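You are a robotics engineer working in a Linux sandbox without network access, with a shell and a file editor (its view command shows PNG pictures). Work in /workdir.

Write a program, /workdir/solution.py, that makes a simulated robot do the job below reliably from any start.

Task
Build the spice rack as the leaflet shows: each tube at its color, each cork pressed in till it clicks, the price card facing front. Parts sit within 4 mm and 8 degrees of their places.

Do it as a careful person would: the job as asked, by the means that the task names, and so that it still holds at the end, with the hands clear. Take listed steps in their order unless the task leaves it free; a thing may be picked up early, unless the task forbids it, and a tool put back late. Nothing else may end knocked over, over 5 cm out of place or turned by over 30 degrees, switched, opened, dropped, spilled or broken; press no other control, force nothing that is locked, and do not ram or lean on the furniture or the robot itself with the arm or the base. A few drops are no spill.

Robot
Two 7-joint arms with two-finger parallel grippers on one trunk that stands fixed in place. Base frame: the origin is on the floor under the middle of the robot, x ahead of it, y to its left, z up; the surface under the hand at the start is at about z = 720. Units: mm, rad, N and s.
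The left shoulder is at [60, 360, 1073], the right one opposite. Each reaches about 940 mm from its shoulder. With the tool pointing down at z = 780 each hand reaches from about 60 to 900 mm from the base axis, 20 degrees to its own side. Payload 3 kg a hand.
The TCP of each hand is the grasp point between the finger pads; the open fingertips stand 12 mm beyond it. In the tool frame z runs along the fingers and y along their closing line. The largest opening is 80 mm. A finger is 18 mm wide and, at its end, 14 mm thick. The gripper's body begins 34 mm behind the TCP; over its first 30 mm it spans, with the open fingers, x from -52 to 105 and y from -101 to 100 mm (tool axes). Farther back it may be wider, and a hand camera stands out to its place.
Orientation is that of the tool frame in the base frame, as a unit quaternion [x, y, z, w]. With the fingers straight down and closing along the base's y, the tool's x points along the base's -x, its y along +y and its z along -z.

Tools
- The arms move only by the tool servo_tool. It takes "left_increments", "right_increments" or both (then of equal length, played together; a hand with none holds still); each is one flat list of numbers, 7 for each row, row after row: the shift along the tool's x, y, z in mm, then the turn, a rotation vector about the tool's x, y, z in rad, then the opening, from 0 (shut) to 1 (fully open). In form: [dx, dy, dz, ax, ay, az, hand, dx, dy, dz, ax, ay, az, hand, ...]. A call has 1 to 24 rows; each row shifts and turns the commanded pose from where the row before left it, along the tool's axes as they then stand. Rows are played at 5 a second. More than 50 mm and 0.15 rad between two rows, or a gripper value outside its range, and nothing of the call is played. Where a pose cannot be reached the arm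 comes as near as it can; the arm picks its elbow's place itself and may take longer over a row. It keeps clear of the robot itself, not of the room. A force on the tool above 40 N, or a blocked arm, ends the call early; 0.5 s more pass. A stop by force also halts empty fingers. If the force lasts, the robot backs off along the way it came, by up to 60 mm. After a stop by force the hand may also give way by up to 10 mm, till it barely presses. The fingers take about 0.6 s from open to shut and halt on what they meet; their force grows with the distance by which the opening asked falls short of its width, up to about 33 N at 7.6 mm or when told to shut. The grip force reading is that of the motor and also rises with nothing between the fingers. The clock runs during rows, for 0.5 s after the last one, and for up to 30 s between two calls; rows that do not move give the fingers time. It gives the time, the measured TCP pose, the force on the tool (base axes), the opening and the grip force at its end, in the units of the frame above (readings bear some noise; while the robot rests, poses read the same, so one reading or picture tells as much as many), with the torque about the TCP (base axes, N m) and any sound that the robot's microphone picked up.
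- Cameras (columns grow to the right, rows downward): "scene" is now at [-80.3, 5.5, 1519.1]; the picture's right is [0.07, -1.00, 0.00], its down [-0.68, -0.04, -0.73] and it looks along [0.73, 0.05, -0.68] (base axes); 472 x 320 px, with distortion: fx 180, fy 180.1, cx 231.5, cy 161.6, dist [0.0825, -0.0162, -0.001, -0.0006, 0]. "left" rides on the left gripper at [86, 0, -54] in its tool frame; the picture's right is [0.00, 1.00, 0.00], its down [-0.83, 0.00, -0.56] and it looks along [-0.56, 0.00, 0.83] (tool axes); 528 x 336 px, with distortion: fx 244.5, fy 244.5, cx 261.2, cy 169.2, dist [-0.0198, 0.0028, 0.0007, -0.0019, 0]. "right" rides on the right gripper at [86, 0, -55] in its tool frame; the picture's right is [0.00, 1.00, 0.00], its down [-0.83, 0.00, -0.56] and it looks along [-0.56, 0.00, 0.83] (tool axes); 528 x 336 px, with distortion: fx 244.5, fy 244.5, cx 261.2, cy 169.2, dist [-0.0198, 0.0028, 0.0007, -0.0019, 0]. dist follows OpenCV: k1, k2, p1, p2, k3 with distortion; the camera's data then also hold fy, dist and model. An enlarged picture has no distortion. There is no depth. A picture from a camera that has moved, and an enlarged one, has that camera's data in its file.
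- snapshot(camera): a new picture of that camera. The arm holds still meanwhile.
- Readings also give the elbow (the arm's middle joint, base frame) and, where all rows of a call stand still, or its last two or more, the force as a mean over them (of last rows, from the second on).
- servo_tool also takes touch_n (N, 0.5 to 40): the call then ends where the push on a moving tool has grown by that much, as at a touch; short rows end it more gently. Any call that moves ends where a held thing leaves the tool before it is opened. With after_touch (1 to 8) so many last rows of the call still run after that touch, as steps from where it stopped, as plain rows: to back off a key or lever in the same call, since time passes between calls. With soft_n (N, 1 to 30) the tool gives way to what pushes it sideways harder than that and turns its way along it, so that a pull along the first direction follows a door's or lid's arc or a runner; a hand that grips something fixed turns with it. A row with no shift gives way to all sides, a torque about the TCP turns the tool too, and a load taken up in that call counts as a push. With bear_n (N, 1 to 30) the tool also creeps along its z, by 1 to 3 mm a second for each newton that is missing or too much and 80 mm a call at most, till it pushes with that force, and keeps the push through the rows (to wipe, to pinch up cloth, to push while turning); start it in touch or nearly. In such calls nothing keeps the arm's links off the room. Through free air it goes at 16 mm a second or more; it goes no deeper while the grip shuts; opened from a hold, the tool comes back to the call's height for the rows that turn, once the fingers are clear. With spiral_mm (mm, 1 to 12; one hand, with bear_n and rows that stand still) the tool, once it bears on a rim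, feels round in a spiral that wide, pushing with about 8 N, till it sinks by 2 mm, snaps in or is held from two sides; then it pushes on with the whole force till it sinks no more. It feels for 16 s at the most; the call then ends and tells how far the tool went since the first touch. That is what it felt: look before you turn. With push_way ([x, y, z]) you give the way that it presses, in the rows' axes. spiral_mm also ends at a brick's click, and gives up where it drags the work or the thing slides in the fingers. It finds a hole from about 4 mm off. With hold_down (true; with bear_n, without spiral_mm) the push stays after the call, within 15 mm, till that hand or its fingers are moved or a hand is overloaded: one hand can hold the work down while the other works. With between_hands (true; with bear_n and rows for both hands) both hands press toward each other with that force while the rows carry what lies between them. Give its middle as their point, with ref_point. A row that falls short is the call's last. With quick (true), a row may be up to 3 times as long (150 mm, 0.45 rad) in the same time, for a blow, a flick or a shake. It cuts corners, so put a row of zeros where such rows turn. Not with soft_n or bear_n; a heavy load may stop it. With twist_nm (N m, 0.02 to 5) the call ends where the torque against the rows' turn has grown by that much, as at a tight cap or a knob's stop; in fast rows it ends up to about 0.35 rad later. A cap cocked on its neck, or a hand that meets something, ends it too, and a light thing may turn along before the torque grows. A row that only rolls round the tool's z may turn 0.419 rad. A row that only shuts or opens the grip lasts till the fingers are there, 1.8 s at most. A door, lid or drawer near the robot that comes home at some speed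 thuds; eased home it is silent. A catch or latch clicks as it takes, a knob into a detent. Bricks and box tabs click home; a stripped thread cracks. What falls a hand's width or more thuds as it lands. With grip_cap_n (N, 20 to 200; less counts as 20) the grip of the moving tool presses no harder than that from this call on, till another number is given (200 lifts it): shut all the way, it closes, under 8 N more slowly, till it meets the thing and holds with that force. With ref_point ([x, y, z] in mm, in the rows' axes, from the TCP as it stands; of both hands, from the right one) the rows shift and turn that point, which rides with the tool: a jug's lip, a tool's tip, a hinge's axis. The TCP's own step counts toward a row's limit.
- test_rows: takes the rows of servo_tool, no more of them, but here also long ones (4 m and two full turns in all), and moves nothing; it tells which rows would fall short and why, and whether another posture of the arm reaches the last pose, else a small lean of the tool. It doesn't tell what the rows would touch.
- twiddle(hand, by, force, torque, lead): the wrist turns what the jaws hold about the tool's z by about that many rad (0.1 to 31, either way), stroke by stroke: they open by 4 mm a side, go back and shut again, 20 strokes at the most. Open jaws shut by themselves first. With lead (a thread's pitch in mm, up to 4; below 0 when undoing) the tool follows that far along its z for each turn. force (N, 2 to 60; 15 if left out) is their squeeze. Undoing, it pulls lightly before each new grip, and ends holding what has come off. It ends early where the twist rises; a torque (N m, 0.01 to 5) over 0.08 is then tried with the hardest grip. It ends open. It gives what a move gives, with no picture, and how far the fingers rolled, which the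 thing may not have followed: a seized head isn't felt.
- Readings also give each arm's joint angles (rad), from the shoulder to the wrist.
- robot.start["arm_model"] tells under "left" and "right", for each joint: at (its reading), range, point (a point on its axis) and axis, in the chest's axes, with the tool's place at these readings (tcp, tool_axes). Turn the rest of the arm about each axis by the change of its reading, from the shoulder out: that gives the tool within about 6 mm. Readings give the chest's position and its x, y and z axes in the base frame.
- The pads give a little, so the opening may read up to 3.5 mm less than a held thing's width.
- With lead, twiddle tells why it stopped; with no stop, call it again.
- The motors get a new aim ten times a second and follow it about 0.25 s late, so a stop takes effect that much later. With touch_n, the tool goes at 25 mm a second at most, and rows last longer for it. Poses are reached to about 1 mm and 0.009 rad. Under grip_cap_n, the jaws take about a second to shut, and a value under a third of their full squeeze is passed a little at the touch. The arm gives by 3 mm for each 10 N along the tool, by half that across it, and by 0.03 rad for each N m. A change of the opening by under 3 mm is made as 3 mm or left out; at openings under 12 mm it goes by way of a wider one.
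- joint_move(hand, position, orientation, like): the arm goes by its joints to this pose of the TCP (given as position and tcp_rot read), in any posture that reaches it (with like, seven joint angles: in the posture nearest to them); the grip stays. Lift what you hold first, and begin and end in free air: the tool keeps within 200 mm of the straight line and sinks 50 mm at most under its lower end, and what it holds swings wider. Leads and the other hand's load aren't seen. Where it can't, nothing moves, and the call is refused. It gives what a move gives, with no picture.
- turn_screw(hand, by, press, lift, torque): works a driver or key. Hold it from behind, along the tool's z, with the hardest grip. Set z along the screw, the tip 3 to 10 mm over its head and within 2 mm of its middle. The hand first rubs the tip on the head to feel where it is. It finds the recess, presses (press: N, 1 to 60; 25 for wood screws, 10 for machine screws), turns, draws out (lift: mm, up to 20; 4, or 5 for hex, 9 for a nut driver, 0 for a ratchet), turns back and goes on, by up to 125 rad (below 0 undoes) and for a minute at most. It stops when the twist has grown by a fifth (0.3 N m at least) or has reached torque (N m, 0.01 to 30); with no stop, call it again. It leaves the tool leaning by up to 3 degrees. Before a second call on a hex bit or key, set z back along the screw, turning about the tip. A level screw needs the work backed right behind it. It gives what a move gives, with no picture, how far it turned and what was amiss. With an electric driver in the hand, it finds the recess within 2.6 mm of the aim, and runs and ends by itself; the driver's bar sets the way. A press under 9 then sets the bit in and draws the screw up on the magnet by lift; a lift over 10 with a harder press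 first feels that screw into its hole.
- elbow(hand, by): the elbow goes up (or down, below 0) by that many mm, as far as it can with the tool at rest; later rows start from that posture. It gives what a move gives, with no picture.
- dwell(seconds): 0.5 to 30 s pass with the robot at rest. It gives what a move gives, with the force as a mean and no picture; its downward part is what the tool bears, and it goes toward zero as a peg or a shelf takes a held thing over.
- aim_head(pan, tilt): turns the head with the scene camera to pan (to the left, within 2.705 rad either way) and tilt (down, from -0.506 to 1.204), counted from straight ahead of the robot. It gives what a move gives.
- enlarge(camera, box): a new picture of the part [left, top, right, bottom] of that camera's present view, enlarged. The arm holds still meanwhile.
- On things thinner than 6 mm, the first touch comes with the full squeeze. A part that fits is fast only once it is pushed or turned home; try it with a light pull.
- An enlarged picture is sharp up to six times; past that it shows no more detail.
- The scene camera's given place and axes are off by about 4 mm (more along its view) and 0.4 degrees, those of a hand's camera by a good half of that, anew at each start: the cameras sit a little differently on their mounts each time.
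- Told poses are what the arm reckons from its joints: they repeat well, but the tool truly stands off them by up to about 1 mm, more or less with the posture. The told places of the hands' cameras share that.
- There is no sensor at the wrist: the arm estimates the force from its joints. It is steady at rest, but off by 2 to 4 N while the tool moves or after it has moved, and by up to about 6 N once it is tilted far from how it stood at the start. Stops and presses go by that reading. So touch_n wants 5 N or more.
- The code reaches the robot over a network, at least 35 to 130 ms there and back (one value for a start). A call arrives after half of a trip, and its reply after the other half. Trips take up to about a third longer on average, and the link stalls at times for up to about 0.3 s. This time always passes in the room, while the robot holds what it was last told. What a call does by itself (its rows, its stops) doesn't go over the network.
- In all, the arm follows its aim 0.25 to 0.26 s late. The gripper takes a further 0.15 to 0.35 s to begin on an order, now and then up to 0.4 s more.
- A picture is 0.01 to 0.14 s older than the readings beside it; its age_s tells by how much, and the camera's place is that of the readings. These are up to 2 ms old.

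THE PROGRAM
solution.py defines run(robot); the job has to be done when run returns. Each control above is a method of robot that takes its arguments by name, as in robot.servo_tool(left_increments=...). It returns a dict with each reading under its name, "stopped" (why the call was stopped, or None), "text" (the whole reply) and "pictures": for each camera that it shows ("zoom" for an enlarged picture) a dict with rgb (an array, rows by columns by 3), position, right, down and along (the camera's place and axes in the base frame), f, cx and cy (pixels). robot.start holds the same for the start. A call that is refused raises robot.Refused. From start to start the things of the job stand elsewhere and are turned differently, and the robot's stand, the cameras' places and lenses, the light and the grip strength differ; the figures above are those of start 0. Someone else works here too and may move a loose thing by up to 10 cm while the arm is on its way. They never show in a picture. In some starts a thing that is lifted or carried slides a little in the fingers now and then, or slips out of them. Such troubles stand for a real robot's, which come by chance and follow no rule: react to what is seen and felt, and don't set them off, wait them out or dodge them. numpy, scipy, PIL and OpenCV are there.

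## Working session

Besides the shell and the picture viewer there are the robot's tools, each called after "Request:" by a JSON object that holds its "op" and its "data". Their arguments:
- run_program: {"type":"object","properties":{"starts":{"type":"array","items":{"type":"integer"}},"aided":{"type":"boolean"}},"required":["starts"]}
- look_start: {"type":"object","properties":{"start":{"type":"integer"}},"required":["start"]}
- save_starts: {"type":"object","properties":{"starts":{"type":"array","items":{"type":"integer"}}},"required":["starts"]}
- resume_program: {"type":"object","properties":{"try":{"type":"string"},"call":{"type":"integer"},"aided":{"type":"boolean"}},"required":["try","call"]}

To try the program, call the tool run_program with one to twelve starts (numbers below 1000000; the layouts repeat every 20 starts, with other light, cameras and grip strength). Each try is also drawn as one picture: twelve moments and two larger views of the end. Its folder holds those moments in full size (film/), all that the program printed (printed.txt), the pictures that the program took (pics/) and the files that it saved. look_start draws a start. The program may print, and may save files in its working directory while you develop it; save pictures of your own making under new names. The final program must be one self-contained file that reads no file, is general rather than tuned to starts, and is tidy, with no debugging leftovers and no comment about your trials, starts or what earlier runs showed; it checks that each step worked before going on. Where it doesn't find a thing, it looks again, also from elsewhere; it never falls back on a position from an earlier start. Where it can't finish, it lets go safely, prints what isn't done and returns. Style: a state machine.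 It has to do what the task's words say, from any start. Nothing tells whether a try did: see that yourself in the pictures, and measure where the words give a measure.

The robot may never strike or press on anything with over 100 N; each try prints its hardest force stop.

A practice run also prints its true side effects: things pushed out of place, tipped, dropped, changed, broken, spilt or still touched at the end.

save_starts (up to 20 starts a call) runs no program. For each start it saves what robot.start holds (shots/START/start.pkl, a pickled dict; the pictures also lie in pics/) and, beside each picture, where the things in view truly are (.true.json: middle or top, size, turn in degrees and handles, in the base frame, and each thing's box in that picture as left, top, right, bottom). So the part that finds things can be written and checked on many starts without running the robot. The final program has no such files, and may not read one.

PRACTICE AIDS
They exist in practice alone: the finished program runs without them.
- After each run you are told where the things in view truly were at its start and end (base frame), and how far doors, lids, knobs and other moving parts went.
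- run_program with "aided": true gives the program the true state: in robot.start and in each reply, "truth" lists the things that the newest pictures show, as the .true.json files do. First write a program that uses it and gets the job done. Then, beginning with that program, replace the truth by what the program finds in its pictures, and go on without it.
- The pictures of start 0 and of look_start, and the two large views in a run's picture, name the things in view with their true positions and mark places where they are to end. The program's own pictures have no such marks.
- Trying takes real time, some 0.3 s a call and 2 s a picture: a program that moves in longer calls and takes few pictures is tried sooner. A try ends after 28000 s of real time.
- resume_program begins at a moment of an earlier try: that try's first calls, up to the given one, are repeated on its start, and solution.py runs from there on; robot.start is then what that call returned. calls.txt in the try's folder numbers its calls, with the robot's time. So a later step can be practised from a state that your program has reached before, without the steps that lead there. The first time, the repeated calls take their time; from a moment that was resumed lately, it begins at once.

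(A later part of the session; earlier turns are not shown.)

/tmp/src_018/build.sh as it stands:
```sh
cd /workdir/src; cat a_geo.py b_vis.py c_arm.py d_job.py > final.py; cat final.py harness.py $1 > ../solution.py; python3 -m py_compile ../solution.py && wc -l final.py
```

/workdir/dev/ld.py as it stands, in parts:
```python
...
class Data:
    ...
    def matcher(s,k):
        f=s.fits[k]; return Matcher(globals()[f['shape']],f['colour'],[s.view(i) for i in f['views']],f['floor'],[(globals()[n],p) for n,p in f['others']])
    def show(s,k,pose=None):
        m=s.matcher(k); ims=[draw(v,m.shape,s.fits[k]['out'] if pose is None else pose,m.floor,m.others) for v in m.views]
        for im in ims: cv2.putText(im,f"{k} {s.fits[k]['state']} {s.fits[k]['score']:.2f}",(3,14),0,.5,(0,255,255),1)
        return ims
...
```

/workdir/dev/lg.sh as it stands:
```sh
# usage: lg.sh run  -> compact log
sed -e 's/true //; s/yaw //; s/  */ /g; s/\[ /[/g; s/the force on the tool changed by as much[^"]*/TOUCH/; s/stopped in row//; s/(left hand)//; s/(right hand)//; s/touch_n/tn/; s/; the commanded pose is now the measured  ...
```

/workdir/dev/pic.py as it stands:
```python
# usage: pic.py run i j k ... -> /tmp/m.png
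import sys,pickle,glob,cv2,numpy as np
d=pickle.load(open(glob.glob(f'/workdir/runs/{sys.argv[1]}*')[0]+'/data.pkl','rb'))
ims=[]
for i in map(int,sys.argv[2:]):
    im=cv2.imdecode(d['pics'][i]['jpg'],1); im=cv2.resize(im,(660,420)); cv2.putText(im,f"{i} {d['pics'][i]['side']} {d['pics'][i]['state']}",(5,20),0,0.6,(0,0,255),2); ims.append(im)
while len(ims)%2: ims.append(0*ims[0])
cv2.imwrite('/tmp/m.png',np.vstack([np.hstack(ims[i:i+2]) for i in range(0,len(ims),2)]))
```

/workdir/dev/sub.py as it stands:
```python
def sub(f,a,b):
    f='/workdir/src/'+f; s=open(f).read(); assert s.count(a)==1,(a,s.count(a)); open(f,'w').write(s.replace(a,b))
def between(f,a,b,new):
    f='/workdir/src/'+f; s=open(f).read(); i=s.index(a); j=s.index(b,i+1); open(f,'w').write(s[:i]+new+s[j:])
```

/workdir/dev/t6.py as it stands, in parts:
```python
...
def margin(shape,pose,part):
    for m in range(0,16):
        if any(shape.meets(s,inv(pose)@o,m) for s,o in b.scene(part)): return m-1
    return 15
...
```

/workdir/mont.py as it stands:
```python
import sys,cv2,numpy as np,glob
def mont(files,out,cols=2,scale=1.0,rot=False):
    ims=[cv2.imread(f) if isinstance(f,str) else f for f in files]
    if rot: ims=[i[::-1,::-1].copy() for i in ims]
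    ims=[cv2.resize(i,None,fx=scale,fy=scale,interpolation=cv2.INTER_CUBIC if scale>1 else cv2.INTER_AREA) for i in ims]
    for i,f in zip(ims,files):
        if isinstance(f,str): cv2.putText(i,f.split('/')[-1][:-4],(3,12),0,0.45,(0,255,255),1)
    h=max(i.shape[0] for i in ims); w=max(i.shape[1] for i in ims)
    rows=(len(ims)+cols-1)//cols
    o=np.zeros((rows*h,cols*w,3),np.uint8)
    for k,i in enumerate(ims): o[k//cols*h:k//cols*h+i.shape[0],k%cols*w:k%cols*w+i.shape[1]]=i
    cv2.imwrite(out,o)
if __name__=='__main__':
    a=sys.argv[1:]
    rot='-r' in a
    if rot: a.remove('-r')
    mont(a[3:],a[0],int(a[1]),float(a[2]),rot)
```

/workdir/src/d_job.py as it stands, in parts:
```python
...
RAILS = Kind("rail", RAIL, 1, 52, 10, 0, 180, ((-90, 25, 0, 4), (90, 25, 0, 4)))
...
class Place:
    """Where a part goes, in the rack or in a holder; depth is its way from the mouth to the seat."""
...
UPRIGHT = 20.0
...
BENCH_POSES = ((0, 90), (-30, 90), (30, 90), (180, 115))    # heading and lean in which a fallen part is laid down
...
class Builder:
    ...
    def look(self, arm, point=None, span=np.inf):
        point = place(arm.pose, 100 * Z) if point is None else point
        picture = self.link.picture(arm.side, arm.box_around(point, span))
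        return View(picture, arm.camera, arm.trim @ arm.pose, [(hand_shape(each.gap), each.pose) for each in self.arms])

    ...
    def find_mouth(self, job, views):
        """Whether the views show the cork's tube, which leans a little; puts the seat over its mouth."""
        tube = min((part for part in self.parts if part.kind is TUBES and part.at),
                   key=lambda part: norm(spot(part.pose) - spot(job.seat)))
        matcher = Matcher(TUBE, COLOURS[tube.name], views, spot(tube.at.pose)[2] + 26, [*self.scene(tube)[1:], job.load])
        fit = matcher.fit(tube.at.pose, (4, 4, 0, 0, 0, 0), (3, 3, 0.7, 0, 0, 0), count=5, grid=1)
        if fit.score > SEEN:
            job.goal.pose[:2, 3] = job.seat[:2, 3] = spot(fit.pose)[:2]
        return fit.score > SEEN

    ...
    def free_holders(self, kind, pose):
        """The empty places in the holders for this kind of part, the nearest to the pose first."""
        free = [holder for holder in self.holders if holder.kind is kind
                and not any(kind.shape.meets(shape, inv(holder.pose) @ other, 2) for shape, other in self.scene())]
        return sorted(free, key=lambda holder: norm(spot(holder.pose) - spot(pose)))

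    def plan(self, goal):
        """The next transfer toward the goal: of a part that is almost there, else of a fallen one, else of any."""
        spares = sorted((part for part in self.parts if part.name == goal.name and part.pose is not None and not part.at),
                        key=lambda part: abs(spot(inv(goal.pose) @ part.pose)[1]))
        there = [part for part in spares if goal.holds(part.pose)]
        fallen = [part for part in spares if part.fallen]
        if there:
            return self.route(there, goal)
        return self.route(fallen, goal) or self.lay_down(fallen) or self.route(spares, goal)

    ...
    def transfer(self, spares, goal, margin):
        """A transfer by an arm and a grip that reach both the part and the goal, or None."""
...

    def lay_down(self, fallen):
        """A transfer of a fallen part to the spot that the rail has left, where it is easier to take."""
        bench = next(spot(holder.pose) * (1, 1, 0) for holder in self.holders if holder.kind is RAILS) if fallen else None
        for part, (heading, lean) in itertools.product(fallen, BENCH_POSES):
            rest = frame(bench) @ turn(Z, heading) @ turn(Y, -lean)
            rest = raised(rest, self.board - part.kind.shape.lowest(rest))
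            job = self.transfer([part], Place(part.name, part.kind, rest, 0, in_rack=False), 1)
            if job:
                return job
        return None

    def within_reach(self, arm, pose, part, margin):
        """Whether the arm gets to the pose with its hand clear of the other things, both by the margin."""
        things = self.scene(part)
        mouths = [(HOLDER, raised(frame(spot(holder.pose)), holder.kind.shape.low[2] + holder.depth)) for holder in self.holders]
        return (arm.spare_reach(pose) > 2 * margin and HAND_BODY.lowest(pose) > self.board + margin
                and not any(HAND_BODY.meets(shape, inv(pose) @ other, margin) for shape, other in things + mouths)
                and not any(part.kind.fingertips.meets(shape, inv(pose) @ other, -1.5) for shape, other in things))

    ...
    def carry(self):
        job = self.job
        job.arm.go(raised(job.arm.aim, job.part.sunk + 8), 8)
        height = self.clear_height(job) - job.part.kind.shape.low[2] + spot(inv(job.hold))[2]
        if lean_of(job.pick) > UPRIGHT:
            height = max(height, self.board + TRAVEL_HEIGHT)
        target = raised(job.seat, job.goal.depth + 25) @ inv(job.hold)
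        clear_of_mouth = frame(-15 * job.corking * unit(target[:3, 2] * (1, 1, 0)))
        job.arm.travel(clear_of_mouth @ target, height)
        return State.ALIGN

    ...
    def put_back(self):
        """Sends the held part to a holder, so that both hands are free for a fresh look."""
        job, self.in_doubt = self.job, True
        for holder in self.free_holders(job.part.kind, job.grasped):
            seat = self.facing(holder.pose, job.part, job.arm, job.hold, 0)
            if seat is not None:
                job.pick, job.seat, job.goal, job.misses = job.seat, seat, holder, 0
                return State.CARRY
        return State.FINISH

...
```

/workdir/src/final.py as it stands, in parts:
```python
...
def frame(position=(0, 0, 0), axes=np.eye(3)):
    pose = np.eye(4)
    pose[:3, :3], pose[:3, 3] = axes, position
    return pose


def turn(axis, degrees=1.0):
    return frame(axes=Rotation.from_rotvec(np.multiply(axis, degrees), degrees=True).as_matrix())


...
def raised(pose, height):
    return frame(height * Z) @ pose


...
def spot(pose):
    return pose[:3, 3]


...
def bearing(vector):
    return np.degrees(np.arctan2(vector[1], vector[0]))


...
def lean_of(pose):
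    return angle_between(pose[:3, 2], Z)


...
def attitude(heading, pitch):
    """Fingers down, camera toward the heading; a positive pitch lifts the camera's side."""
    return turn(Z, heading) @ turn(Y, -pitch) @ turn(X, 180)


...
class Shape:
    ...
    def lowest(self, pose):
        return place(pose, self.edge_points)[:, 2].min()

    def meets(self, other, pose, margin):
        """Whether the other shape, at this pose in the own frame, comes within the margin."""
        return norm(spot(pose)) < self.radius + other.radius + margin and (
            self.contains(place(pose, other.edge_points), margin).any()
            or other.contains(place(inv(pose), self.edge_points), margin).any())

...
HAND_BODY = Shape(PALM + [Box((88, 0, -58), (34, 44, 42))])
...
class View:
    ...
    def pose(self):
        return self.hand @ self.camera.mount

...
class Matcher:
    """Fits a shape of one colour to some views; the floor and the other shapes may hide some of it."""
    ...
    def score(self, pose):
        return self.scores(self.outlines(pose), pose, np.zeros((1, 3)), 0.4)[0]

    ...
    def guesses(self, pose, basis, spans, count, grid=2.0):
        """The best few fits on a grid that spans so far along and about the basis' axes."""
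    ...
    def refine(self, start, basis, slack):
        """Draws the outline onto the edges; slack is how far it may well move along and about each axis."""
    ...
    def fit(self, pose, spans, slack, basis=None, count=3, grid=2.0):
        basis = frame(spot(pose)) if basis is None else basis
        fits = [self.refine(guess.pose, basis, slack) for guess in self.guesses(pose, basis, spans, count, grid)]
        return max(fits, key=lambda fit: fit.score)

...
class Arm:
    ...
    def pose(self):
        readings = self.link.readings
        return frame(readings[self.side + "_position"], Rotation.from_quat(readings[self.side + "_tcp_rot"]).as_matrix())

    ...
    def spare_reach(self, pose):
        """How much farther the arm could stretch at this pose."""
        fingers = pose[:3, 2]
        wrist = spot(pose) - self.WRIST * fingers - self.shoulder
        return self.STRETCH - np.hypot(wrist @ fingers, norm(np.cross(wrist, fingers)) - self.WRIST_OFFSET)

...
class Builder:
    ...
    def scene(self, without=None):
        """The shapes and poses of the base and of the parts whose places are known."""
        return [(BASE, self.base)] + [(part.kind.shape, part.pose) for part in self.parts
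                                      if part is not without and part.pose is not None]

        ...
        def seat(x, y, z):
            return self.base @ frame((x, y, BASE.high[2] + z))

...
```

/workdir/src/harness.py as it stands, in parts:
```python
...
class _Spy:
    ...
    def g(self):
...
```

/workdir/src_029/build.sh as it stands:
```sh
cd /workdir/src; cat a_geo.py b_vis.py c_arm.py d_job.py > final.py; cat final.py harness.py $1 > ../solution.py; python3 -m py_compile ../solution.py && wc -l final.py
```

```bash
cd /workdir; sh dev/lg.sh 031_start28 | cut -c1-250; cat /tmp/c.txt
```

```text
 RACK moved 1.1 to [812.8 69.9 738.3] 
 fit5 CORK v[0, 1, 2, 3, 4, 5, 6, 7] s=0.66/1.00 at [764.5 -146.2 755. ] d [0.6 -0.9 -0.2] [8.1 0.4 -0. ] 0.2s
 fit6 CORK v[0, 1, 2, 3, 4, 5, 6, 7] s=0.66/1.00 at [764.5 -146.2 755. ] d [0.6 -0.9 0. ] [-9.5 0.4 0. ] 0.2s
 fit7 CORK v[0, 1, 2, 3, 4, 5, 6, 7] s=0.38/1.00 at [764.1 -146.2 748.5] d [-0.9 0.8 -2.8] [0.9 1.4 0. ] 0.2s
 fit8 CORK v[0, 1, 2, 3, 4, 5, 6, 7] s=0.51/0.00 at [781. 52.3 737.8] d [-0.6 0.3 -0. ] [0.1 -5.9 -0. ] 0.3s
 fit9 CORK v[0, 1, 2, 3, 4, 5, 6, 7] s=0.50/1.00 at [781.8 54.8 742.3] d [0.9 0.2 0.8] [0.7 -9.5 -0. ] 0.2s
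 fit10 CORK v[0, 1, 2, 3, 4, 5, 6, 7] s=0.36/1.00 at [766. -144.7 755.7] d [2. -0.7 0.6] [10.1 10.6 -0. ] 0.2s
 fit11 CORK v[0, 1, 2, 3, 4, 5, 6, 7] s=0.37/1.00 at [767. -148. 759.1] d [0.9 -1.4 0.2] [7.1 -5. 0.3] 0.2s
 fit12 CORK v[0, 1, 2, 3, 4, 5, 6, 7] s=0.43/0.00 at [781.5 226.3 738.5] d [-5.9 1.3 -0.5] [3.3 -6.7 -0.2] 0.4s
 STRAY cork [764.5 -146.2 755. ] lean 90 head 26 [747.0, -207.0, 744.0] 90.0 tilt 0 err [17.5 60.8 11. ]
 search -> CHOOSE call 21
== cork right -> [677.1 70.2 741.4] from [764.5 -146.2 755. ] grip 90 call 21 t825
 fit13 CORK v[8] s=0.71/1.00 at [764.7 -146.5 753.6] d [-1.4 0.3 0.1] [-0.1 2.3 0. ] [747.0, -207.0, 744.0] 90.0 tilt 0 err [17.7 60.5 9.6] 0.3s
 fit14 CORK v[9, 10] s=0.51/0.80 at [678.2 70.4 768.7] d [1.1 -0.1 -1.9] [0. -0. -0.] [824.0, 191.0, 837.0] 64.0 tilt 0 err [-145.8 -120.6 -68.3] 0.5s
 fit15 CORK v[9, 10] s=0.57/1.00 at [678.2 70.4 768.8] d [0.2 -0. -0.7] [-0. 9.9 -0. ] [824.0, 191.0, 837.0] 64.0 tilt 0 err [-145.8 -120.6 -68.2] 0.3s
 hold [8.4 -0.1 3.5] pitch 90.0 -> INSERT
 insert -> RELEASE short 0.8 clicked False [824.0, 191.0, 837.0] 64.0 tilt 0 err [-147. -121.2 -94.8]
 verify BAD
 RACK moved 1.2 to [813. 71.1 738.3] 
 fit21 CORK v[11, 12, 13, 14, 15, 16, 17, 18] s=0.30/0.14 at [822.8 123.3 832.7] d [-2. 1.2 -9.6] [0. -0. 0.] 0.3s
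 fit22 CORK v[11, 12, 13, 14, 15, 16, 17, 18] s=0.60/1.00 at [677. 71.5 742.2] d [-2.2 1.5 1. ] [0.7 3.8 0. ] 0.2s
 fit23 CORK v[11, 12, 13, 14, 15, 16, 17, 18] s=0.57/0.00 at [781. 71.1 735. ] d [-6.4 2.1 0. ] [2.3 -5.8 -0.1] 0.2s
 fit24 CORK v[11, 12, 13, 14, 15, 16, 17, 18] s=0.56/0.00 at [781.5 53.8 735. ] d [-6.4 1.8 -0.5] [0.2 -8.4 -0. ] 0.2s
 fit25 CORK v[11, 12, 13, 14, 15, 16, 17, 18] s=0.45/1.00 at [676.6 70.9 739.9] d [1.6 -2.1 4.6] [-8.5 -16.8 0. ] 0.2s
 fit26 CORK v[11, 12, 13, 14, 15, 16, 17, 18] s=0.36/0.98 at [673.6 71.5 739.3] d [-2.2 1.9 -2.2] [7.4 -6.4 -0.1] 0.2s
 fit27 CORK v[11, 12, 13, 14, 15, 16, 17, 18] s=0.51/1.00 at [675.7 71.4 742.6] d [0.6 1.4 -0.5] [-0.4 -15.4 0.1] 0.2s
 fit28 CORK v[11, 12, 13, 14, 15, 16, 17, 18] s=0.37/0.94 at [674.3 71.2 740.8] d [-1.1 -1.4 -1. ] [-3.5 -6.8 0.2] 0.2s
 fit29 CORK v[11, 12, 13, 14, 15, 16, 17, 18] s=0.40/1.00 at [673.1 71.7 742.3] d [0.9 -1.7 -1.6] [-9. 13.6 -0.3] 0.2s
 STRAY cork [677. 71.5 742.2] lean 86 head -179 [824.0, 191.0, 837.0] 64.0 tilt 0 err [-147. -119.5 -94.8]
 search -> CHOOSE call 64
== cork left -> [824.8 122.1 837.3] from [677. 71.5 742.2] grip 45 call 64 t937
 fit30 CORK v[19] s=0.76/1.00 at [675.9 71.1 742.7] d [0.3 -0.4 1.2] [-0.2 0.3 -0. ] [824.0, 191.0, 837.0] 64.0 tilt 0 err [-148.1 -119.9 -94.3] 0.2s
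 fit32 CORK v[21, 22] s=0.64/1.00 at [817.5 132.6 872.4] d [-1.8 0.1 1.4] [0. -0. -0.] [824.0, 191.0, 837.0] 64.0 tilt 0 err [-6.5 -58.4 35.4] 0.4s
 fit33 CORK v[21, 22] s=0.65/1.00 at [817.5 132.5 872.5] d [-1.6 0.1 1.2] [-0. -1.5 0. ] [824.0, 191.0, 837.0] 64.0 tilt 0 err [-6.5 -58.5 35.5] 0.2s
 fit34 TUBE v[21, 22] s=0.36/0.80 at [821.2 127.4 785. ] d [-3.6 5.3 -0.3] [0. -0. 0.] [824.0, 191.0, 837.0] 64.0 tilt 0 err [-2.8 -63.6 -52. ] 0.4s
 hold [3.7 0.1 14.2] pitch 45.0 -> PUT_BACK
 put_back -> FINISH call 77
 #81 t993 l {'tn': 7.0} [663.4, 70.7, 748.7] F[-0.8, 0.1, 2.2] gap 22.8 [" 11 : TOUCH"]
end 1003.2 calls 85
14 [ 840.76 -195.43  741.1 ] lean 90 head 342 [] stuck 4s
12 [ 827.62 -173.79  754.1 ] lean 90 head 147 ['r90B@13', 'l45R@13'] State.INSPECT 4s
16 [ 822.29 -258.01  754.1 ] lean 90 head 194 ['r90B@16', 'l45R@16'] State.INSPECT 1s
17 [ 741.3  -327.87  754.1 ] lean 90 head 163 ['r70R@17'] State.INSPECT 1s
18 [ 801.76 -338.37  741.84] lean 63 head 94 ['r45R@18'] State.INSPECT 0s
11 [ 737.35 -109.71  740.  ] lean 180 head 353 [] stuck 56s
16 [ 745.88 -265.12  753.  ] lean 180 head 100 ['r135B@16', 'l70B@16', 'l45R@16'] State.INSPECT 5s
16 [ 819.61 -184.88  754.84] lean 63 head 224 ['r70R@16'] State.INSPECT 1s
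14 [ 883.5  -184.37  740.  ] lean 180 head 14 [] stuck 21s
16 [ 754.32 -253.14  754.1 ] lean 90 head 231 ['r70R@16'] State.INSPECT 1s
17 [ 723.09 -313.52  753.  ] lean 180 head 302 ['r135B@17', 'l70B@17', 'l45R@17'] State.INSPECT 5s
15 [ 750.34 -257.75  754.1 ] lean 90 head 53 ['r90B@15', 'l45R@15'] State.INSPECT 1s
15 [ 778.19 -247.77  753.  ] lean 180 head 69 ['r135B@15', 'l70B@15', 'l45R@15'] State.INSPECT 4s
15 [ 729.45 -228.23  753.  ] lean 180 head 308 ['r135B@15', 'l70B@15', 'l45R@15'] State.INSPECT 5s
16 [ 813.89 -249.45  754.1 ] lean 90 head 301 ['r45R@16'] State.INSPECT 0s
16 [ 818.99 -275.34  754.1 ] lean 90 head 290 ['r45R@16'] State.INSPECT 0s
16 [ 754.29 -250.1   754.84] lean 63 head 322 ['r45R@16'] State.INSPECT 0s
14 [ 783.62 -180.67  753.  ] lean 180 head 242 ['r135B@14', 'l70B@14', 'l45R@14'] State.INSPECT 4s
11 [ 774.14 -148.22  753.  ] lean 180 head 76 ['r135B@11', 'l70R@11'] State.INSPECT 3s
17 [ 777.93 -287.21  753.  ] lean 180 head 59 ['r135B@17', 'l70B@17', 'l45R@17'] State.INSPECT 6s
12 [ 827.6  -138.61  754.1 ] lean 90 head 64 [] stuck 6s
15 [ 743.68 -268.06  754.1 ] lean 90 head 152 ['r70R@17'] State.INSPECT 3s
15 [ 742.15 -257.84  754.84] lean 63 head 261 ['r45R@15'] State.INSPECT 0s
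15 [ 724.21 -228.81  754.1 ] lean 90 head 228 ['r70B@15', 'l45R@15'] State.INSPECT 1s
11 [ 789.66 -141.6   753.  ] lean 180 head 71 ['r135B@11', 'l70R@11'] State.INSPECT 4s
17 [ 752.05 -317.7   754.84] lean 63 head 46 ['r90B@17', 'l45R@17'] State.INSPECT 1s
16 [ 812.48 -284.01  754.1 ] lean 90 head 164 [] stuck 17s
16 [ 835.31 -205.66  754.1 ] lean 90 head 131 ['r90B@16', 'l45R@16'] State.INSPECT 1s
16 [ 833.59 -169.82  754.84] lean 63 head 73 [] stuck 2s
11 [ 767.61 -184.43  754.1 ] lean 90 head 208 ['r90B@11', 'l45R@11'] State.INSPECT 3s
13 [ 765.62 -221.19  754.84] lean 63 head 273 ['r45R@13'] State.INSPECT 0s
17 [ 717.44 -322.19  740.  ] lean 180 head 180 ['r135B@17', 'l70B@17', 'l45R@17'] State.INSPECT 7s
16 [ 772.66 -297.25  754.1 ] lean 90 head 48 ['r90B@16', 'l45R@16'] State.INSPECT 1s
12 [ 810.11 -137.1   753.  ] lean 180 head 277 ['r135B@12', 'l70B@12', 'l45R@12'] State.INSPECT 3s
13 [ 761.88 -197.12  754.84] lean 63 head 145 ['r45R@13'] State.INSPECT 0s
18 [ 791.33 -347.96  740.  ] lean 180 head 264 ['r135B@18', 'l70B@18', 'l45R@18'] State.INSPECT 8s
11 [ 715.48 -168.67  740.  ] lean 180 head 303 [] stuck 52s
12 [ 803.72 -177.03  754.1 ] lean 90 head 142 [] stuck 25s
16 [ 835.23 -189.96  753.  ] lean 180 head 273 ['r135B@16', 'l70B@16', 'l45R@16'] State.INSPECT 6s
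17 [ 742.59 -313.54  754.1 ] lean 90 head 137 ['r70R@17'] State.INSPECT 1s
Counter({'State.INSPECT': 32, 'stuck': 8})
```

View /workdir/runs/031_start28/film.png

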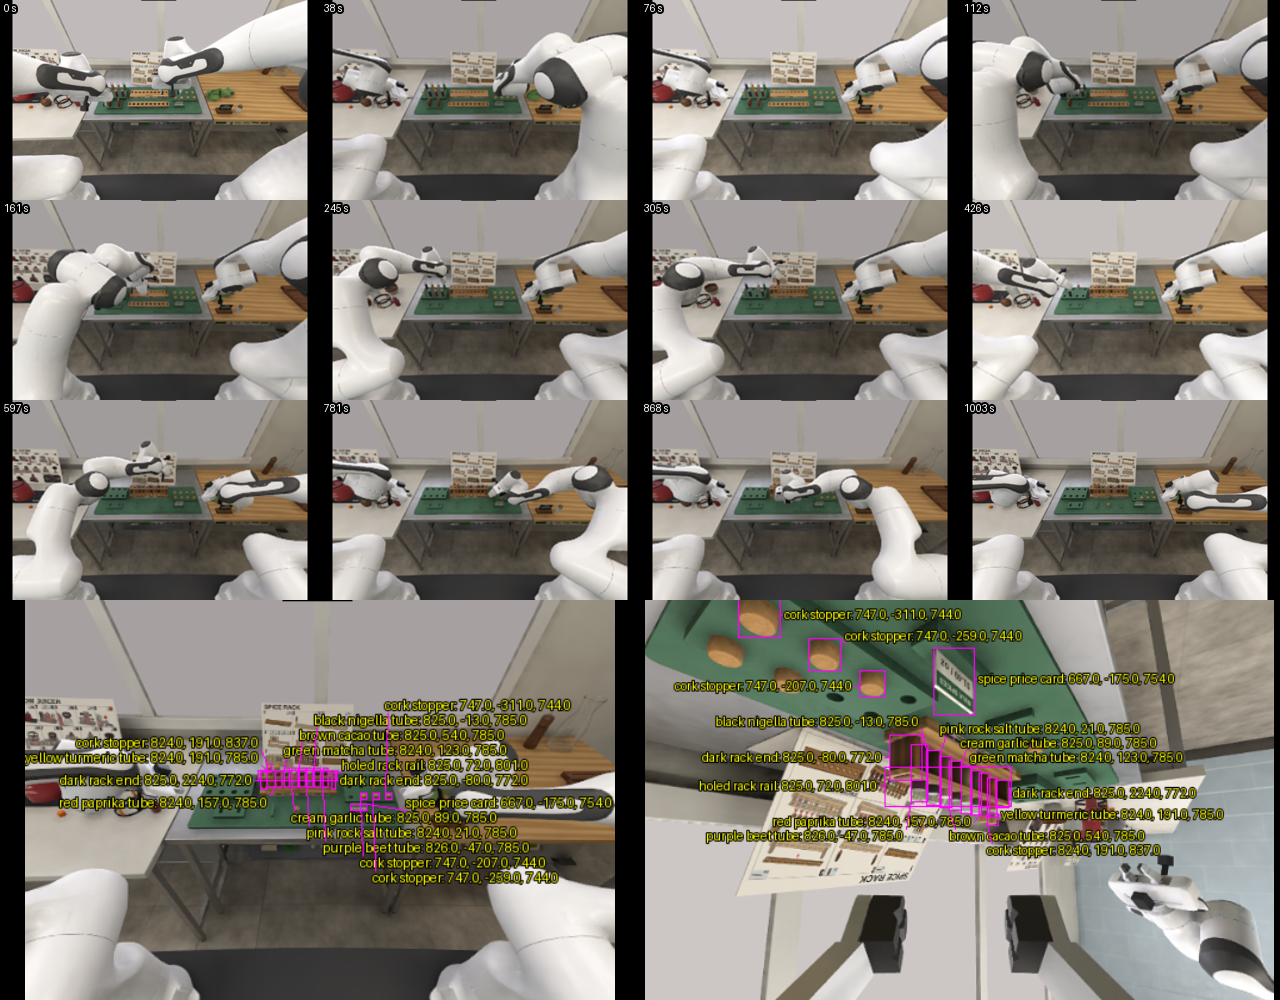

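```bash
cd /workdir; grep -n "fit31" runs/031_start28/log.txt; python3 dev/pic.py 031_start28 19 20 21 22
```

```text
49:  fit31 BASE v[20] s=0.78/1.00 at [813.9  71.  739.6] d [0. 0. 0.] [-0.1 -0.1 -0.1] true [824.0, 191.0, 837.0] yaw 64.0 tilt 0 err [ -10.1 -120.   -97.4] 0.3s
```

View /tmp/m.png

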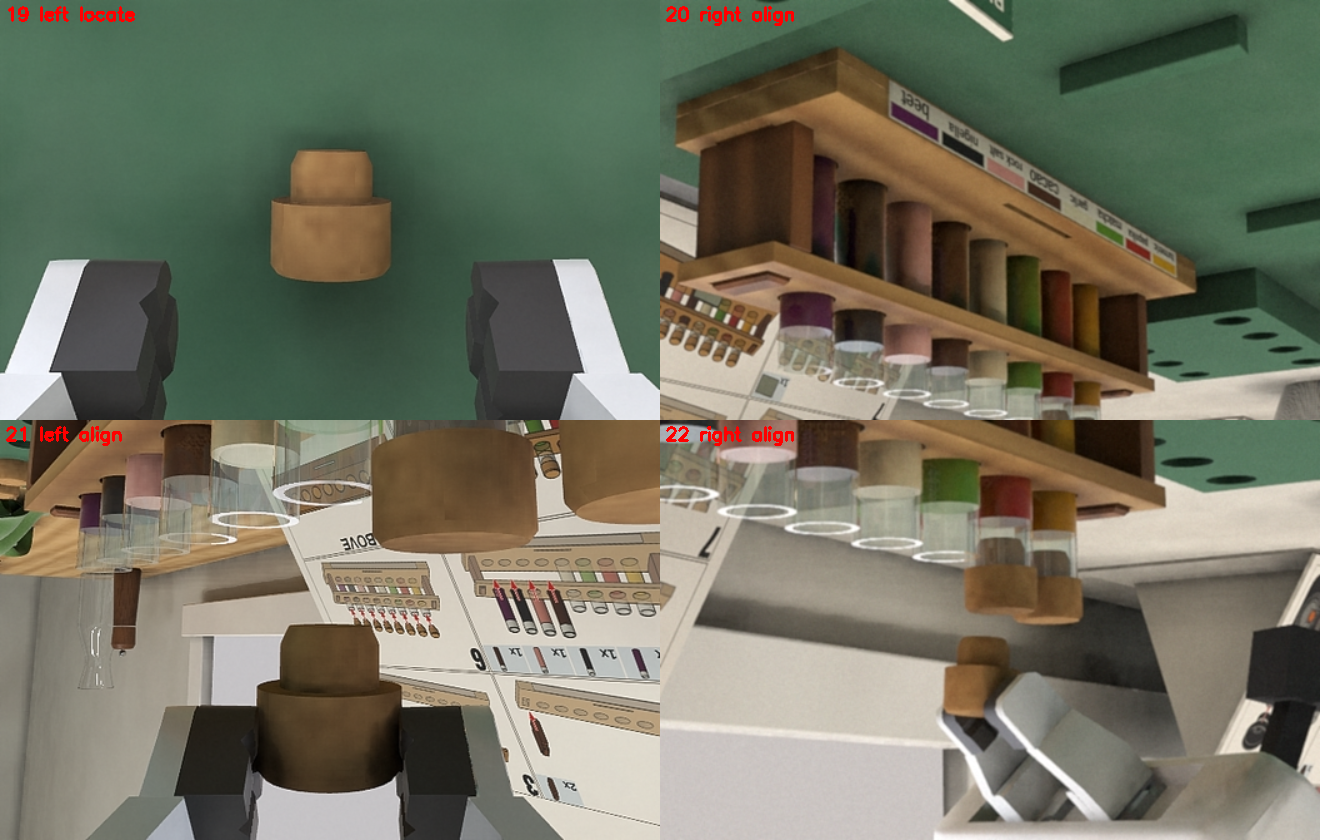

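```bash
cd /workdir; cat > /tmp/a.py <<'EOF'
exec(open('dev/ld.py').read())
D=Data('031_start28'); f=D.fits[34]
ims=D.show(34)+D.show(34,frame((824.3,123,785)))
m=D.matcher(34)
for p in [(824.3,123,785),spot(f['out'])]:
    print(p,m.score(frame(p)),[Matcher(m.shape,m.colour,[v],m.floor,m.others).score(frame(p)) for v in m.views])
print(spot(f['pose']), [ (spot(g.pose),g.score) for g in m.guesses(f['pose'],frame(spot(f['pose'])),(4,4,0,0,0,0),5,1)])
print(m.refine(frame((824.3,123,785)),frame((824.3,123,785)),(3,3,.7,0,0,0)))
ims=[cv2.resize(i,(660,420)) for i in ims]
cv2.imwrite('/tmp/m.png',np.vstack([np.hstack(ims[:2]),np.hstack(ims[2:])]))
EOF
python3 /tmp/a.py
```

```text
(824.3, 123, 785) 0.34597400701128334 [np.float64(0.2825519161139633), np.float64(0.3418506423649)]
[821.18 127.37 784.98] 0.35773058976025734 [np.float64(0.46450482750373423), np.float64(0.23732036516731395)]
[824.82 122.11 785.3 ] [(array([822.82, 118.11, 785.3 ]), np.float64(0.35812778386665006)), (array([824.82, 118.11, 785.3 ]), np.float64(0.3459774394529084)), (array([823.82, 120.11, 785.3 ]), np.float64(0.3450845252594184)), (array([820.82, 118.11, 785.3 ]), np.float64(0.34059677253495535)), (array([821.82, 126.11, 785.3 ]), np.float64(0.33679115985564534))]
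Fit(pose=array([[  1.  ,   0.  ,   0.  , 824.08],
       [  0.  ,   1.  ,   0.  , 122.46],
       [  0.  ,   0.  ,   1.  , 784.25],
       [  0.  ,   0.  ,   0.  ,   1.  ]]), score=np.float64(0.44645615095420105))
```

View /tmp/m.png

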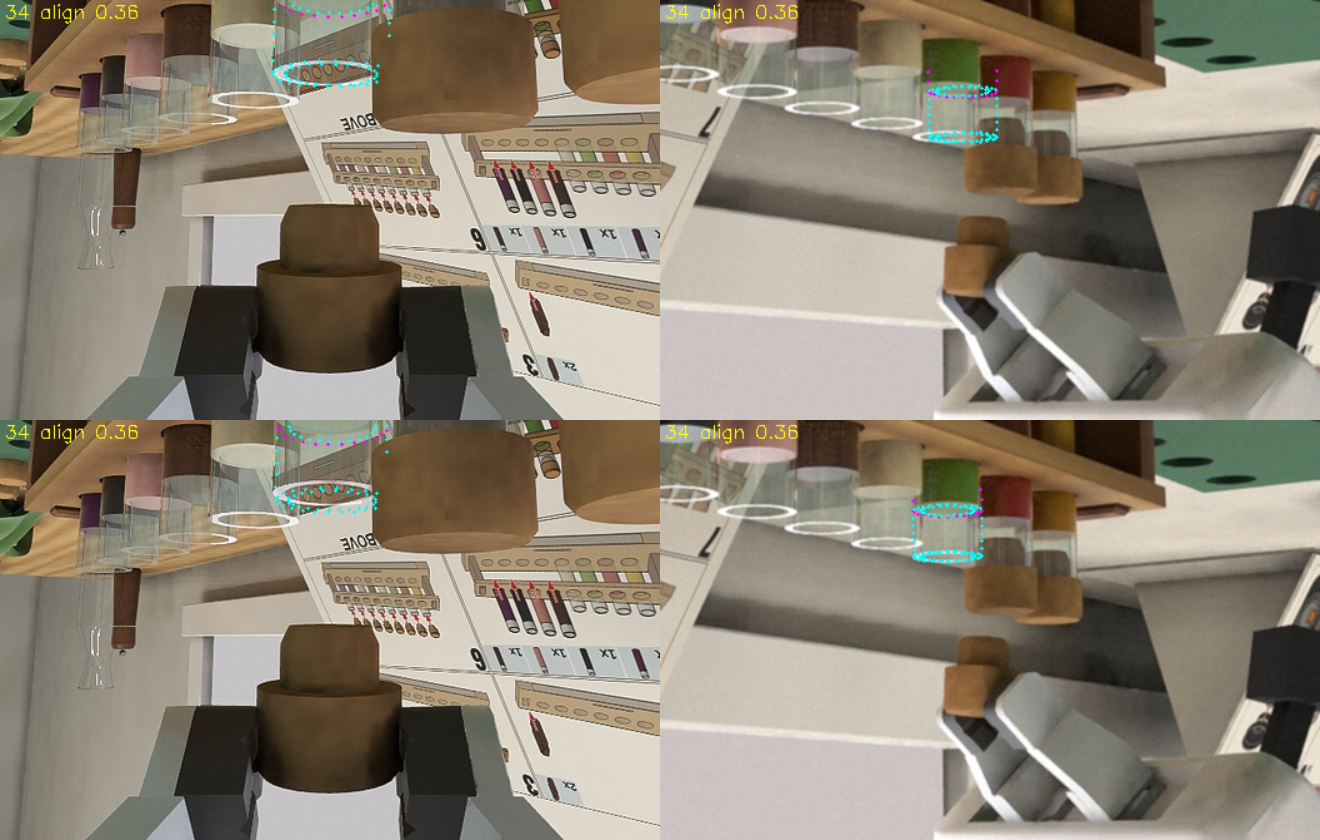

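```bash
cd /workdir; cat > /tmp/a.py <<'EOF'
exec(open('dev/ld.py').read())
for run in ['031_start28','030_start27','030_start29','030_start30','030_start31','030_start32','029_start18','029_start19','029_start25']:
    D=Data(run); out=[]
    for k,f in enumerate(D.fits):
        if f['state']=='align' and f['shape']=='TUBE' and f['name']=='cork':
            m=D.matcher(k); a=m.fit(f['pose'],(4,4,0,0,0,0),(3,3,.7,0,0,0),count=5,grid=1); b=m.fit(f['pose'],(4,4,1,0,0,0),(3,3,.7,0,0,0),count=6,grid=1)
            out.append(f"{a.score:.2f}/{b.score:.2f}:{norm((spot(a.pose)-spot(b.pose))[:2]):.1f}")
    print(run,*out,flush=True)
EOF
python3 /tmp/a.py
```

```text
031_start28 0.36/0.46:5.8
030_start27 0.48/0.48:0.0 0.47/0.47:0.0 0.47/0.47:0.0 0.62/0.62:0.0 0.17/0.19:0.1 0.50/0.52:0.2 0.55/0.56:0.0 0.56/0.56:0.0 0.49/0.50:0.0
030_start29 0.52/0.52:0.0 0.52/0.53:0.1 0.46/0.47:0.0 0.55/0.55:0.0 0.46/0.46:0.1 0.48/0.48:0.0 0.53/0.53:0.0 0.47/0.47:0.1
030_start30 0.43/0.45:0.2 0.40/0.43:0.2 0.40/0.44:0.3 0.53/0.53:0.0 0.46/0.45:0.0 0.48/0.48:0.0 0.49/0.49:0.0 0.46/0.46:0.0
030_start31 0.47/0.46:0.0 0.46/0.46:0.0 0.50/0.50:0.0 0.61/0.62:0.2 0.59/0.60:0.0 0.63/0.63:0.0 0.58/0.58:0.0 0.60/0.60:0.0 0.53/0.53:0.0
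030_start32 0.48/0.48:0.1 0.21/0.23:0.6 0.45/0.44:0.2 0.44/0.44:0.0 0.57/0.57:0.0 0.44/0.48:0.2 0.49/0.49:0.0 0.53/0.53:0.0 0.47/0.47:0.0
029_start18 0.50/0.50:0.0 0.46/0.51:0.2 0.53/0.54:0.0 0.56/0.56:0.0 0.21/0.20:2.1 0.22/0.22:2.5 0.22/0.22:0.2 0.21/0.21:2.2 0.24/0.24:0.1 0.09/0.12:5.7 0.53/0.53:0.0 0.54/0.55:0.1 0.56/0.57:0.1 0.51/0.51:0.1
029_start19 0.49/0.49:0.0 0.47/0.52:0.2 0.52/0.53:0.0 0.58/0.57:0.0 0.52/0.52:0.1 0.52/0.52:0.0 0.55/0.54:0.0 0.50/0.51:0.0
029_start25 0.48/0.48:0.0 0.47/0.47:0.0
```

```bash
cd /workdir; cat > /tmp/e.py <<'EOF'
exec(open('dev/sub.py').read())
sub('d_job.py','fit = matcher.fit(tube.at.pose, (4, 4, 0, 0, 0, 0), (3, 3, 0.7, 0, 0, 0), count=5, grid=1)','fit = matcher.fit(tube.at.pose, (4, 4, 1, 0, 0, 0), (3, 3, 0.7, 0, 0, 0), count=6, grid=1)')
between('d_job.py','    def lay_down(self, fallen):','    def within_reach','''    def lay_down(self, fallen):
        """A transfer of a fallen part to a bench, from where it is easier to take."""
        jobs = (self.transfer([part], bench, 1) for part in fallen for bench in self.benches(part.kind))
        return next(filter(None, jobs), None)

''')
sub('d_job.py','''    def plan(self, goal):''','''    def benches(self, kind):
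        """The places in which a round part can lie on the spot that the rail has left."""
        spots = [spot(holder.pose) * (1, 1, 0) for holder in self.holders if holder.kind is RAILS and kind.rescues]
        rests = [frame(point) @ turn(Z, heading) @ turn(Y, -lean) for point in spots for heading, lean in BENCH_POSES]
        return [Place(kind.name, kind, raised(rest, self.board - kind.shape.lowest(rest)), 0, in_rack=False) for rest in rests]

    def plan(self, goal):''')
sub('d_job.py','''        """Sends the held part to a holder, so that both hands are free for a fresh look."""''','''        """Sends the held part to a holder or a bench, so that both hands are free for a fresh look."""''')
sub('d_job.py','for holder in self.free_holders(job.part.kind, job.grasped):','for holder in self.free_holders(job.part.kind, job.grasped) + self.benches(job.part.kind):')
sub('d_job.py','if lean_of(job.pick) > UPRIGHT:','if max(lean_of(job.pick), lean_of(job.seat)) > UPRIGHT:')
EOF
python3 /tmp/e.py; sh src/build.sh x_res.py
```

```text
1419 final.py
```

Request:
{"op": "resume_program", "data": {"try": "030_start28", "call": 420, "aided": true}}

```text
start 28: the program ran to its end; ended at 1146 s after 158 calls; force stops 0; side effects: none; picture: runs/032_start28/film.png
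truly, at the start (base frame, mm): dark rack end middle [672.0, 305.0, 767.0], turned -90.0 degrees; dark rack end middle [672.0, 375.0, 767.0], turned -90.0 degrees; holed rack rail middle [677.0, 70.0, 745.0], turned -90.0 degrees; yellow turmeric tube middle [857.0, 393.0, 779.0], turned -90.0 degrees; red paprika tube middle [767.0, 341.0, 779.0], turned -90.0 degrees; green matcha tube middle [857.0, 289.0, 779.0], turned -90.0 degrees; cream garlic tube middle [767.0, 445.0, 779.0], turned -90.0 degrees; brown cacao tube middle [767.0, 289.0, 779.0], turned -90.0 degrees; pink rock salt tube middle [857.0, 341.0, 779.0], turned -90.0 degrees; black nigella tube middle [767.0, 393.0, 779.0], turned -90.0 degrees; purple beet tube middle [857.0, 445.0, 779.0], turned -90.0 degrees; spice price card middle [667.0, -175.0, 754.0], turned -90.0 degrees; cork stopper middle [747.0, -155.0, 744.0], turned 90.0 degrees; cork stopper middle [747.0, -207.0, 744.0], turned 90.0 degrees; cork stopper middle [747.0, -259.0, 744.0], turned 90.0 degrees; cork stopper middle [747.0, -311.0, 744.0], turned 90.0 degrees
truly, at the end (base frame, mm): dark rack end middle [825.0, -81.0, 772.0], turned -90.0 degrees; dark rack end middle [825.0, 224.0, 772.0], turned -90.0 degrees; holed rack rail middle [826.0, 72.0, 801.0], turned -90.0 degrees; yellow turmeric tube middle [825.0, 191.0, 785.0], turned -146.0 degrees; red paprika tube middle [825.0, 157.0, 785.0], turned -142.0 degrees; green matcha tube middle [825.0, 122.0, 785.0], turned -137.0 degrees; cream garlic tube middle [825.0, 89.0, 785.0], turned -150.0 degrees; brown cacao tube middle [825.0, 54.0, 785.0], turned -137.0 degrees; pink rock salt tube middle [825.0, 21.0, 785.0], turned -137.0 degrees; black nigella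 tube middle [825.0, -13.0, 785.0], turned -148.0 degrees; purple beet tube middle [826.0, -47.0, 785.0], turned -154.0 degrees; spice price card middle [667.0, -175.0, 754.0], turned -90.0 degrees; cork stopper middle [825.0, 191.0, 837.0], turned 64.0 degrees; cork stopper middle [825.0, 89.0, 837.0], turned 124.0 degrees; cork stopper middle [747.0, -259.0, 744.0], turned 90.0 degrees; cork stopper middle [747.0, -311.0, 744.0], turned 90.0 degrees
not done: cork, cork, cork, cork, card
```

```bash
cd /workdir; sh dev/lg.sh 032_start28 | grep -v "v\[[0-9]*, [0-9]*, [0-9]*" | cut -c1-200
```

```text
 RACK moved 1.3 to [813.2 70. 738.3] 
 STRAY cork [764.5 -146.4 754.4] lean 90 head 27 [747.0, -207.0, 744.0] 90.0 tilt 0 err [17.5 60.6 10.4]
 search -> CHOOSE call 21
== cork right -> [677.1 70.2 741.4] from [764.5 -146.4 754.4] grip 90 call 21 t825
 fit13 CORK v[8] s=0.69/1.00 at [764.2 -146.6 754.5] d [0.1 0. -0.4] [-0.5 4.5 -0. ] [747.0, -207.0, 744.0] 90.0 tilt 0 err [17.2 60.4 10.5] 0.2s
 fit14 CORK v[9, 10] s=0.45/0.99 at [677.5 69.5 766.9] d [1.1 0. -1. ] [-0. -0. -0.] [824.0, 191.0, 837.0] 64.0 tilt 0 err [-146.5 -121.5 -70.1] 0.4s
 fit15 CORK v[9, 10] s=0.57/0.99 at [677.6 69.5 767. ] d [0.4 0. 0.4] [-0. 11.8 0. ] [824.0, 191.0, 837.0] 64.0 tilt 0 err [-146.4 -121.5 -70. ] 0.2s
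 hold [8.2 0. 3.7] pitch 101.8 -> INSERT
 insert -> RELEASE short 1.1 clicked False [824.0, 191.0, 837.0] 64.0 tilt 0 err [-147.3 -120.6 -94.5]
 verify BAD
 RACK moved 0.7 to [812.9 70.6 738.3] 
 STRAY cork [674.6 69.7 741.4] lean 86 head 180 [824.0, 191.0, 837.0] 64.0 tilt 0 err [-149.4 -121.3 -95.6]
 search -> CHOOSE call 65
== cork left -> [824.6 121.6 837.3] from [674.6 69.7 741.4] grip 45 call 65 t937
 fit30 CORK v[19] s=0.73/1.00 at [674. 69.2 745.2] d [3.8 -0.5 0.8] [0.5 0.5 -0. ] [824.0, 191.0, 837.0] 64.0 tilt 0 err [-150. -121.8 -91.8] 0.3s
 fit32 CORK v[21, 22] s=0.64/1.00 at [818.4 131. 872. ] d [-3. 0. 2.4] [0. -0. -0.] [824.0, 191.0, 837.0] 64.0 tilt 0 err [-5.6 -60. 35. ] 0.4s
 fit33 CORK v[21, 22] s=0.65/1.00 at [818.4 131.1 872.3] d [-2.5 0. 1.9] [0. -2.7 -0. ] [824.0, 191.0, 837.0] 64.0 tilt 0 err [-5.6 -59.9 35.3] 0.2s
 fit34 TUBE v[21, 22] s=0.45/0.99 at [822.9 124.1 783.8] d [-1.7 2.5 -1.5] [-0. -0. -0.] [824.0, 191.0, 837.0] 64.0 tilt 0 err [-1.1 -66.9 -53.2] 0.5s
 hold [2.7 0. 14.6] pitch 45.0 -> PUT_BACK
 put_back -> CARRY call 78
 fit35 CORK v[23, 24] s=0.57/0.99 at [679. 70.6 768.5] d [1.8 0.1 -0.8] [0. -0. -0.] [824.0, 191.0, 837.0] 64.0 tilt 0 err [-145. -120.4 -68.5] 0.5s
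 fit36 CORK v[23, 24] s=0.60/1.00 at [679.6 70.6 767.2] d [0.2 0.1 0.7] [0. 4.4 -0. ] [824.0, 191.0, 837.0] 64.0 tilt 0 err [-144.4 -120.4 -69.8] 0.2s
 hold [4.4 0.1 13.8] pitch 45.0 -> INSERT
 insert -> RELEASE short 1.5 clicked False [824.0, 191.0, 837.0] 64.0 tilt 0 err [-146.8 -121.4 -94.1]
 verify BAD
 RACK moved 1.5 to [813.1 69.1 738.3] 
 STRAY cork [679.9 66.3 745.3] lean 88 head -178 [824.0, 191.0, 837.0] 64.0 tilt 0 err [-144.1 -124.7 -91.7]
 search -> CHOOSE call 110
== cork right -> [823.2 122.6 837.3] from [679.9 66.3 745.3] grip 45 call 110 t1039
 fit51 CORK v[33] s=0.73/1.00 at [679.8 67.2 745.4] d [0.1 0.9 0.1] [-0.9 -0.3 -0. ] [824.0, 191.0, 837.0] 64.0 tilt 0 err [-144.2 -123.8 -91.6] 0.3s
 #119 UNWIND right [-0.079, -0.223, 0.14, 2.405, 0.038, 0.956, 0.031] None
 fit53 CORK v[35, 36] s=0.58/0.99 at [816.9 116.1 871.9] d [-3.8 0.2 4. ] [-0. -0. -0.] [824.0, 191.0, 837.0] 64.0 tilt 0 err [-7.1 -74.9 34.9] 0.5s
 fit54 CORK v[35, 36] s=0.66/0.99 at [816. 115.1 871.5] d [-3.8 0.2 4. ] [-0. 5.9 0. ] [824.0, 191.0, 837.0] 64.0 tilt 0 err [-8. -75.9 34.5] 0.2s
 fit55 TUBE v[35, 36] s=0.49/0.86 at [825.1 122.6 785.3] d [0.2 2.5 -0. ] [0. 0. 0.] [824.0, 191.0, 837.0] 64.0 tilt 0 err [1.1 -68.4 -51.7] 0.6s
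 hold [1.6 0.2 16.4] pitch 45.0 -> INSERT
 #128 t1097 r {'tn': 7.0} [818.9, 115.6, 852.3] F[0.2, -1.3, 3.3] gap 22.6 [" 6 : TOUCH"]
 insert -> PRESS short 2.3 clicked False [824.0, 191.0, 837.0] 64.0 tilt 0 err [2.2 -67.7 2.6]
 #129 t1100 r {'tn': 22} [821.1, 115.5, 847.8] F[-1.2, 0.3, 3.1] gap 22.9 ['heard: snap', " 14 : TOUCH"]
 press -> RELEASE short -2.0 clicked True [825.0, 191.0, 837.0] 64.0 tilt 1 err [3.6 -67.8 -1.7]
 verify OK
== cork right -> [825.1 86.1 837.3] from [748.6 -206. 745.7] grip 36 call 131 t1103
 fit56 CORK v[37] s=0.72/1.00 at [748.2 -206. 745.7] d [-0.4 0.1 0. ] [0. 0. -0.] [747.0, -207.0, 744.0] 90.0 tilt 0 err [1.2 1. 1.7] 0.3s
 fit58 CORK v[39, 40] s=0.42/0.99 at [816.5 72.8 871.4] d [-1.6 -0. -0.3] [-0. 0. -0.] [816.0, 74.0, 871.0] 124.0 tilt 1 err [0.5 -1.2 0.4] 0.5s
 fit59 CORK v[39, 40] s=0.48/0.99 at [817.3 73.7 871.4] d [-0.3 0.1 0.5] [-0. -0.9 -0. ] [816.0, 74.0, 871.0] 124.0 tilt 1 err [1.3 -0.3 0.4] 0.2s
 fit60 TUBE v[39, 40] s=0.50/1.00 at [826.3 88.3 785.3] d [1.3 2.2 -0. ] [0. 0. 0.] [816.0, 74.0, 871.0] 124.0 tilt 1 err [10.3 14.3 -85.7] 0.6s
 hold [-9.2 -0. 12.6] pitch 36.0 -> INSERT
 #150 t1132 r {'tn': 7.0} [827.6, 87.6, 854.8] F[0.6, 0.2, 2.6] gap 23.1 [" 7 : TOUCH"]
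 insert -> PRESS short 1.9 clicked False [827.0, 89.0, 839.0] 124.0 tilt 0 err [0.5 -1.4 0.2]
 #151 t1135 r {'tn': 22} [827.7, 88.3, 853.5] F[-0.5, 0.0, 3.4] gap 23.1 ['heard: snap', " 11 : TOUCH"]
 press -> RELEASE short 0.6 clicked True [828.0, 90.0, 837.0] 123.0 tilt 1 err [-0.3 -1.6 0.9]
 verify OK
end 1145.9 calls 156
```

```bash
cd /workdir; cat > /tmp/a.py <<'EOF'
__name__='x'
exec(open('dev/t6.py').read())
for p,g in list(zip(b.parts,b.places))[:13]: p.pose,p.at=g.pose,g
part=b.parts[13]; part.pose=None; goal=b.places[13]; arm=b.arms[0]
hold0=inv(frame((5.5,0,13))@attitude(0,-45)); print(spot(hold0))
for dy in (0,1,2,3):
  for hold in (hold0,frame((2.7,0,14.6),hold0[:3,:3])):
    for h in (55,45):
        pointing=bearing((goal.pose@inv(hold))[:3,2]); seat=frame((-1,dy,0))@goal.pose@turn(Z,-pointing-h); T=seat@inv(hold)
        hit=lambda S,m:[(spot(o).round().tolist()) for s,o in b.scene(part) if S.meets(s,inv(T)@o,m)]
        print(dy,h,spot(hold),round(arm.spare_reach(T)),margin(HAND_BODY,T,part),hit(part.kind.fingertips,-1.5),hit(part.kind.fingertips,-2.5))
EOF
python3 /tmp/a.py
```

```text
[ 5.3  -0.   13.08]
0 55 [ 5.3  -0.   13.08] 99 8 [] []
0 45 [ 5.3  -0.   13.08] 109 9 [[824.0, 155.0, 837.0]] [[824.0, 155.0, 837.0]]
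0 55 [ 2.7  0.  14.6] 101 8 [[824.0, 155.0, 837.0]] [[824.0, 155.0, 837.0]]
0 45 [ 2.7  0.  14.6] 111 9 [[824.0, 155.0, 837.0]] [[824.0, 155.0, 837.0]]
1 55 [ 5.3  -0.   13.08] 100 8 [[824.0, 155.0, 837.0]] []
1 45 [ 5.3  -0.   13.08] 109 9 [[824.0, 155.0, 837.0]] [[824.0, 155.0, 837.0]]
1 55 [ 2.7  0.  14.6] 102 8 [[824.0, 155.0, 837.0]] [[824.0, 155.0, 837.0]]
1 45 [ 2.7  0.  14.6] 111 8 [[824.0, 155.0, 837.0]] [[824.0, 155.0, 837.0]]
2 55 [ 5.3  -0.   13.08] 100 9 [[824.0, 155.0, 837.0]] []
2 45 [ 5.3  -0.   13.08] 109 9 [[824.0, 155.0, 837.0]] [[824.0, 155.0, 837.0]]
2 55 [ 2.7  0.  14.6] 102 8 [[824.0, 155.0, 837.0]] [[824.0, 155.0, 837.0]]
2 45 [ 2.7  0.  14.6] 112 8 [[824.0, 155.0, 837.0]] [[824.0, 155.0, 837.0]]
3 55 [ 5.3  -0.   13.08] 100 9 [[824.0, 155.0, 837.0]] [[824.0, 155.0, 837.0]]
3 45 [ 5.3  -0.   13.08] 110 9 [[824.0, 155.0, 837.0]] [[824.0, 155.0, 837.0]]
3 55 [ 2.7  0.  14.6] 102 8 [[824.0, 155.0, 837.0]] [[824.0, 155.0, 837.0]]
3 45 [ 2.7  0.  14.6] 112 8 [[824.0, 155.0, 837.0]] [[824.0, 155.0, 837.0]]
```

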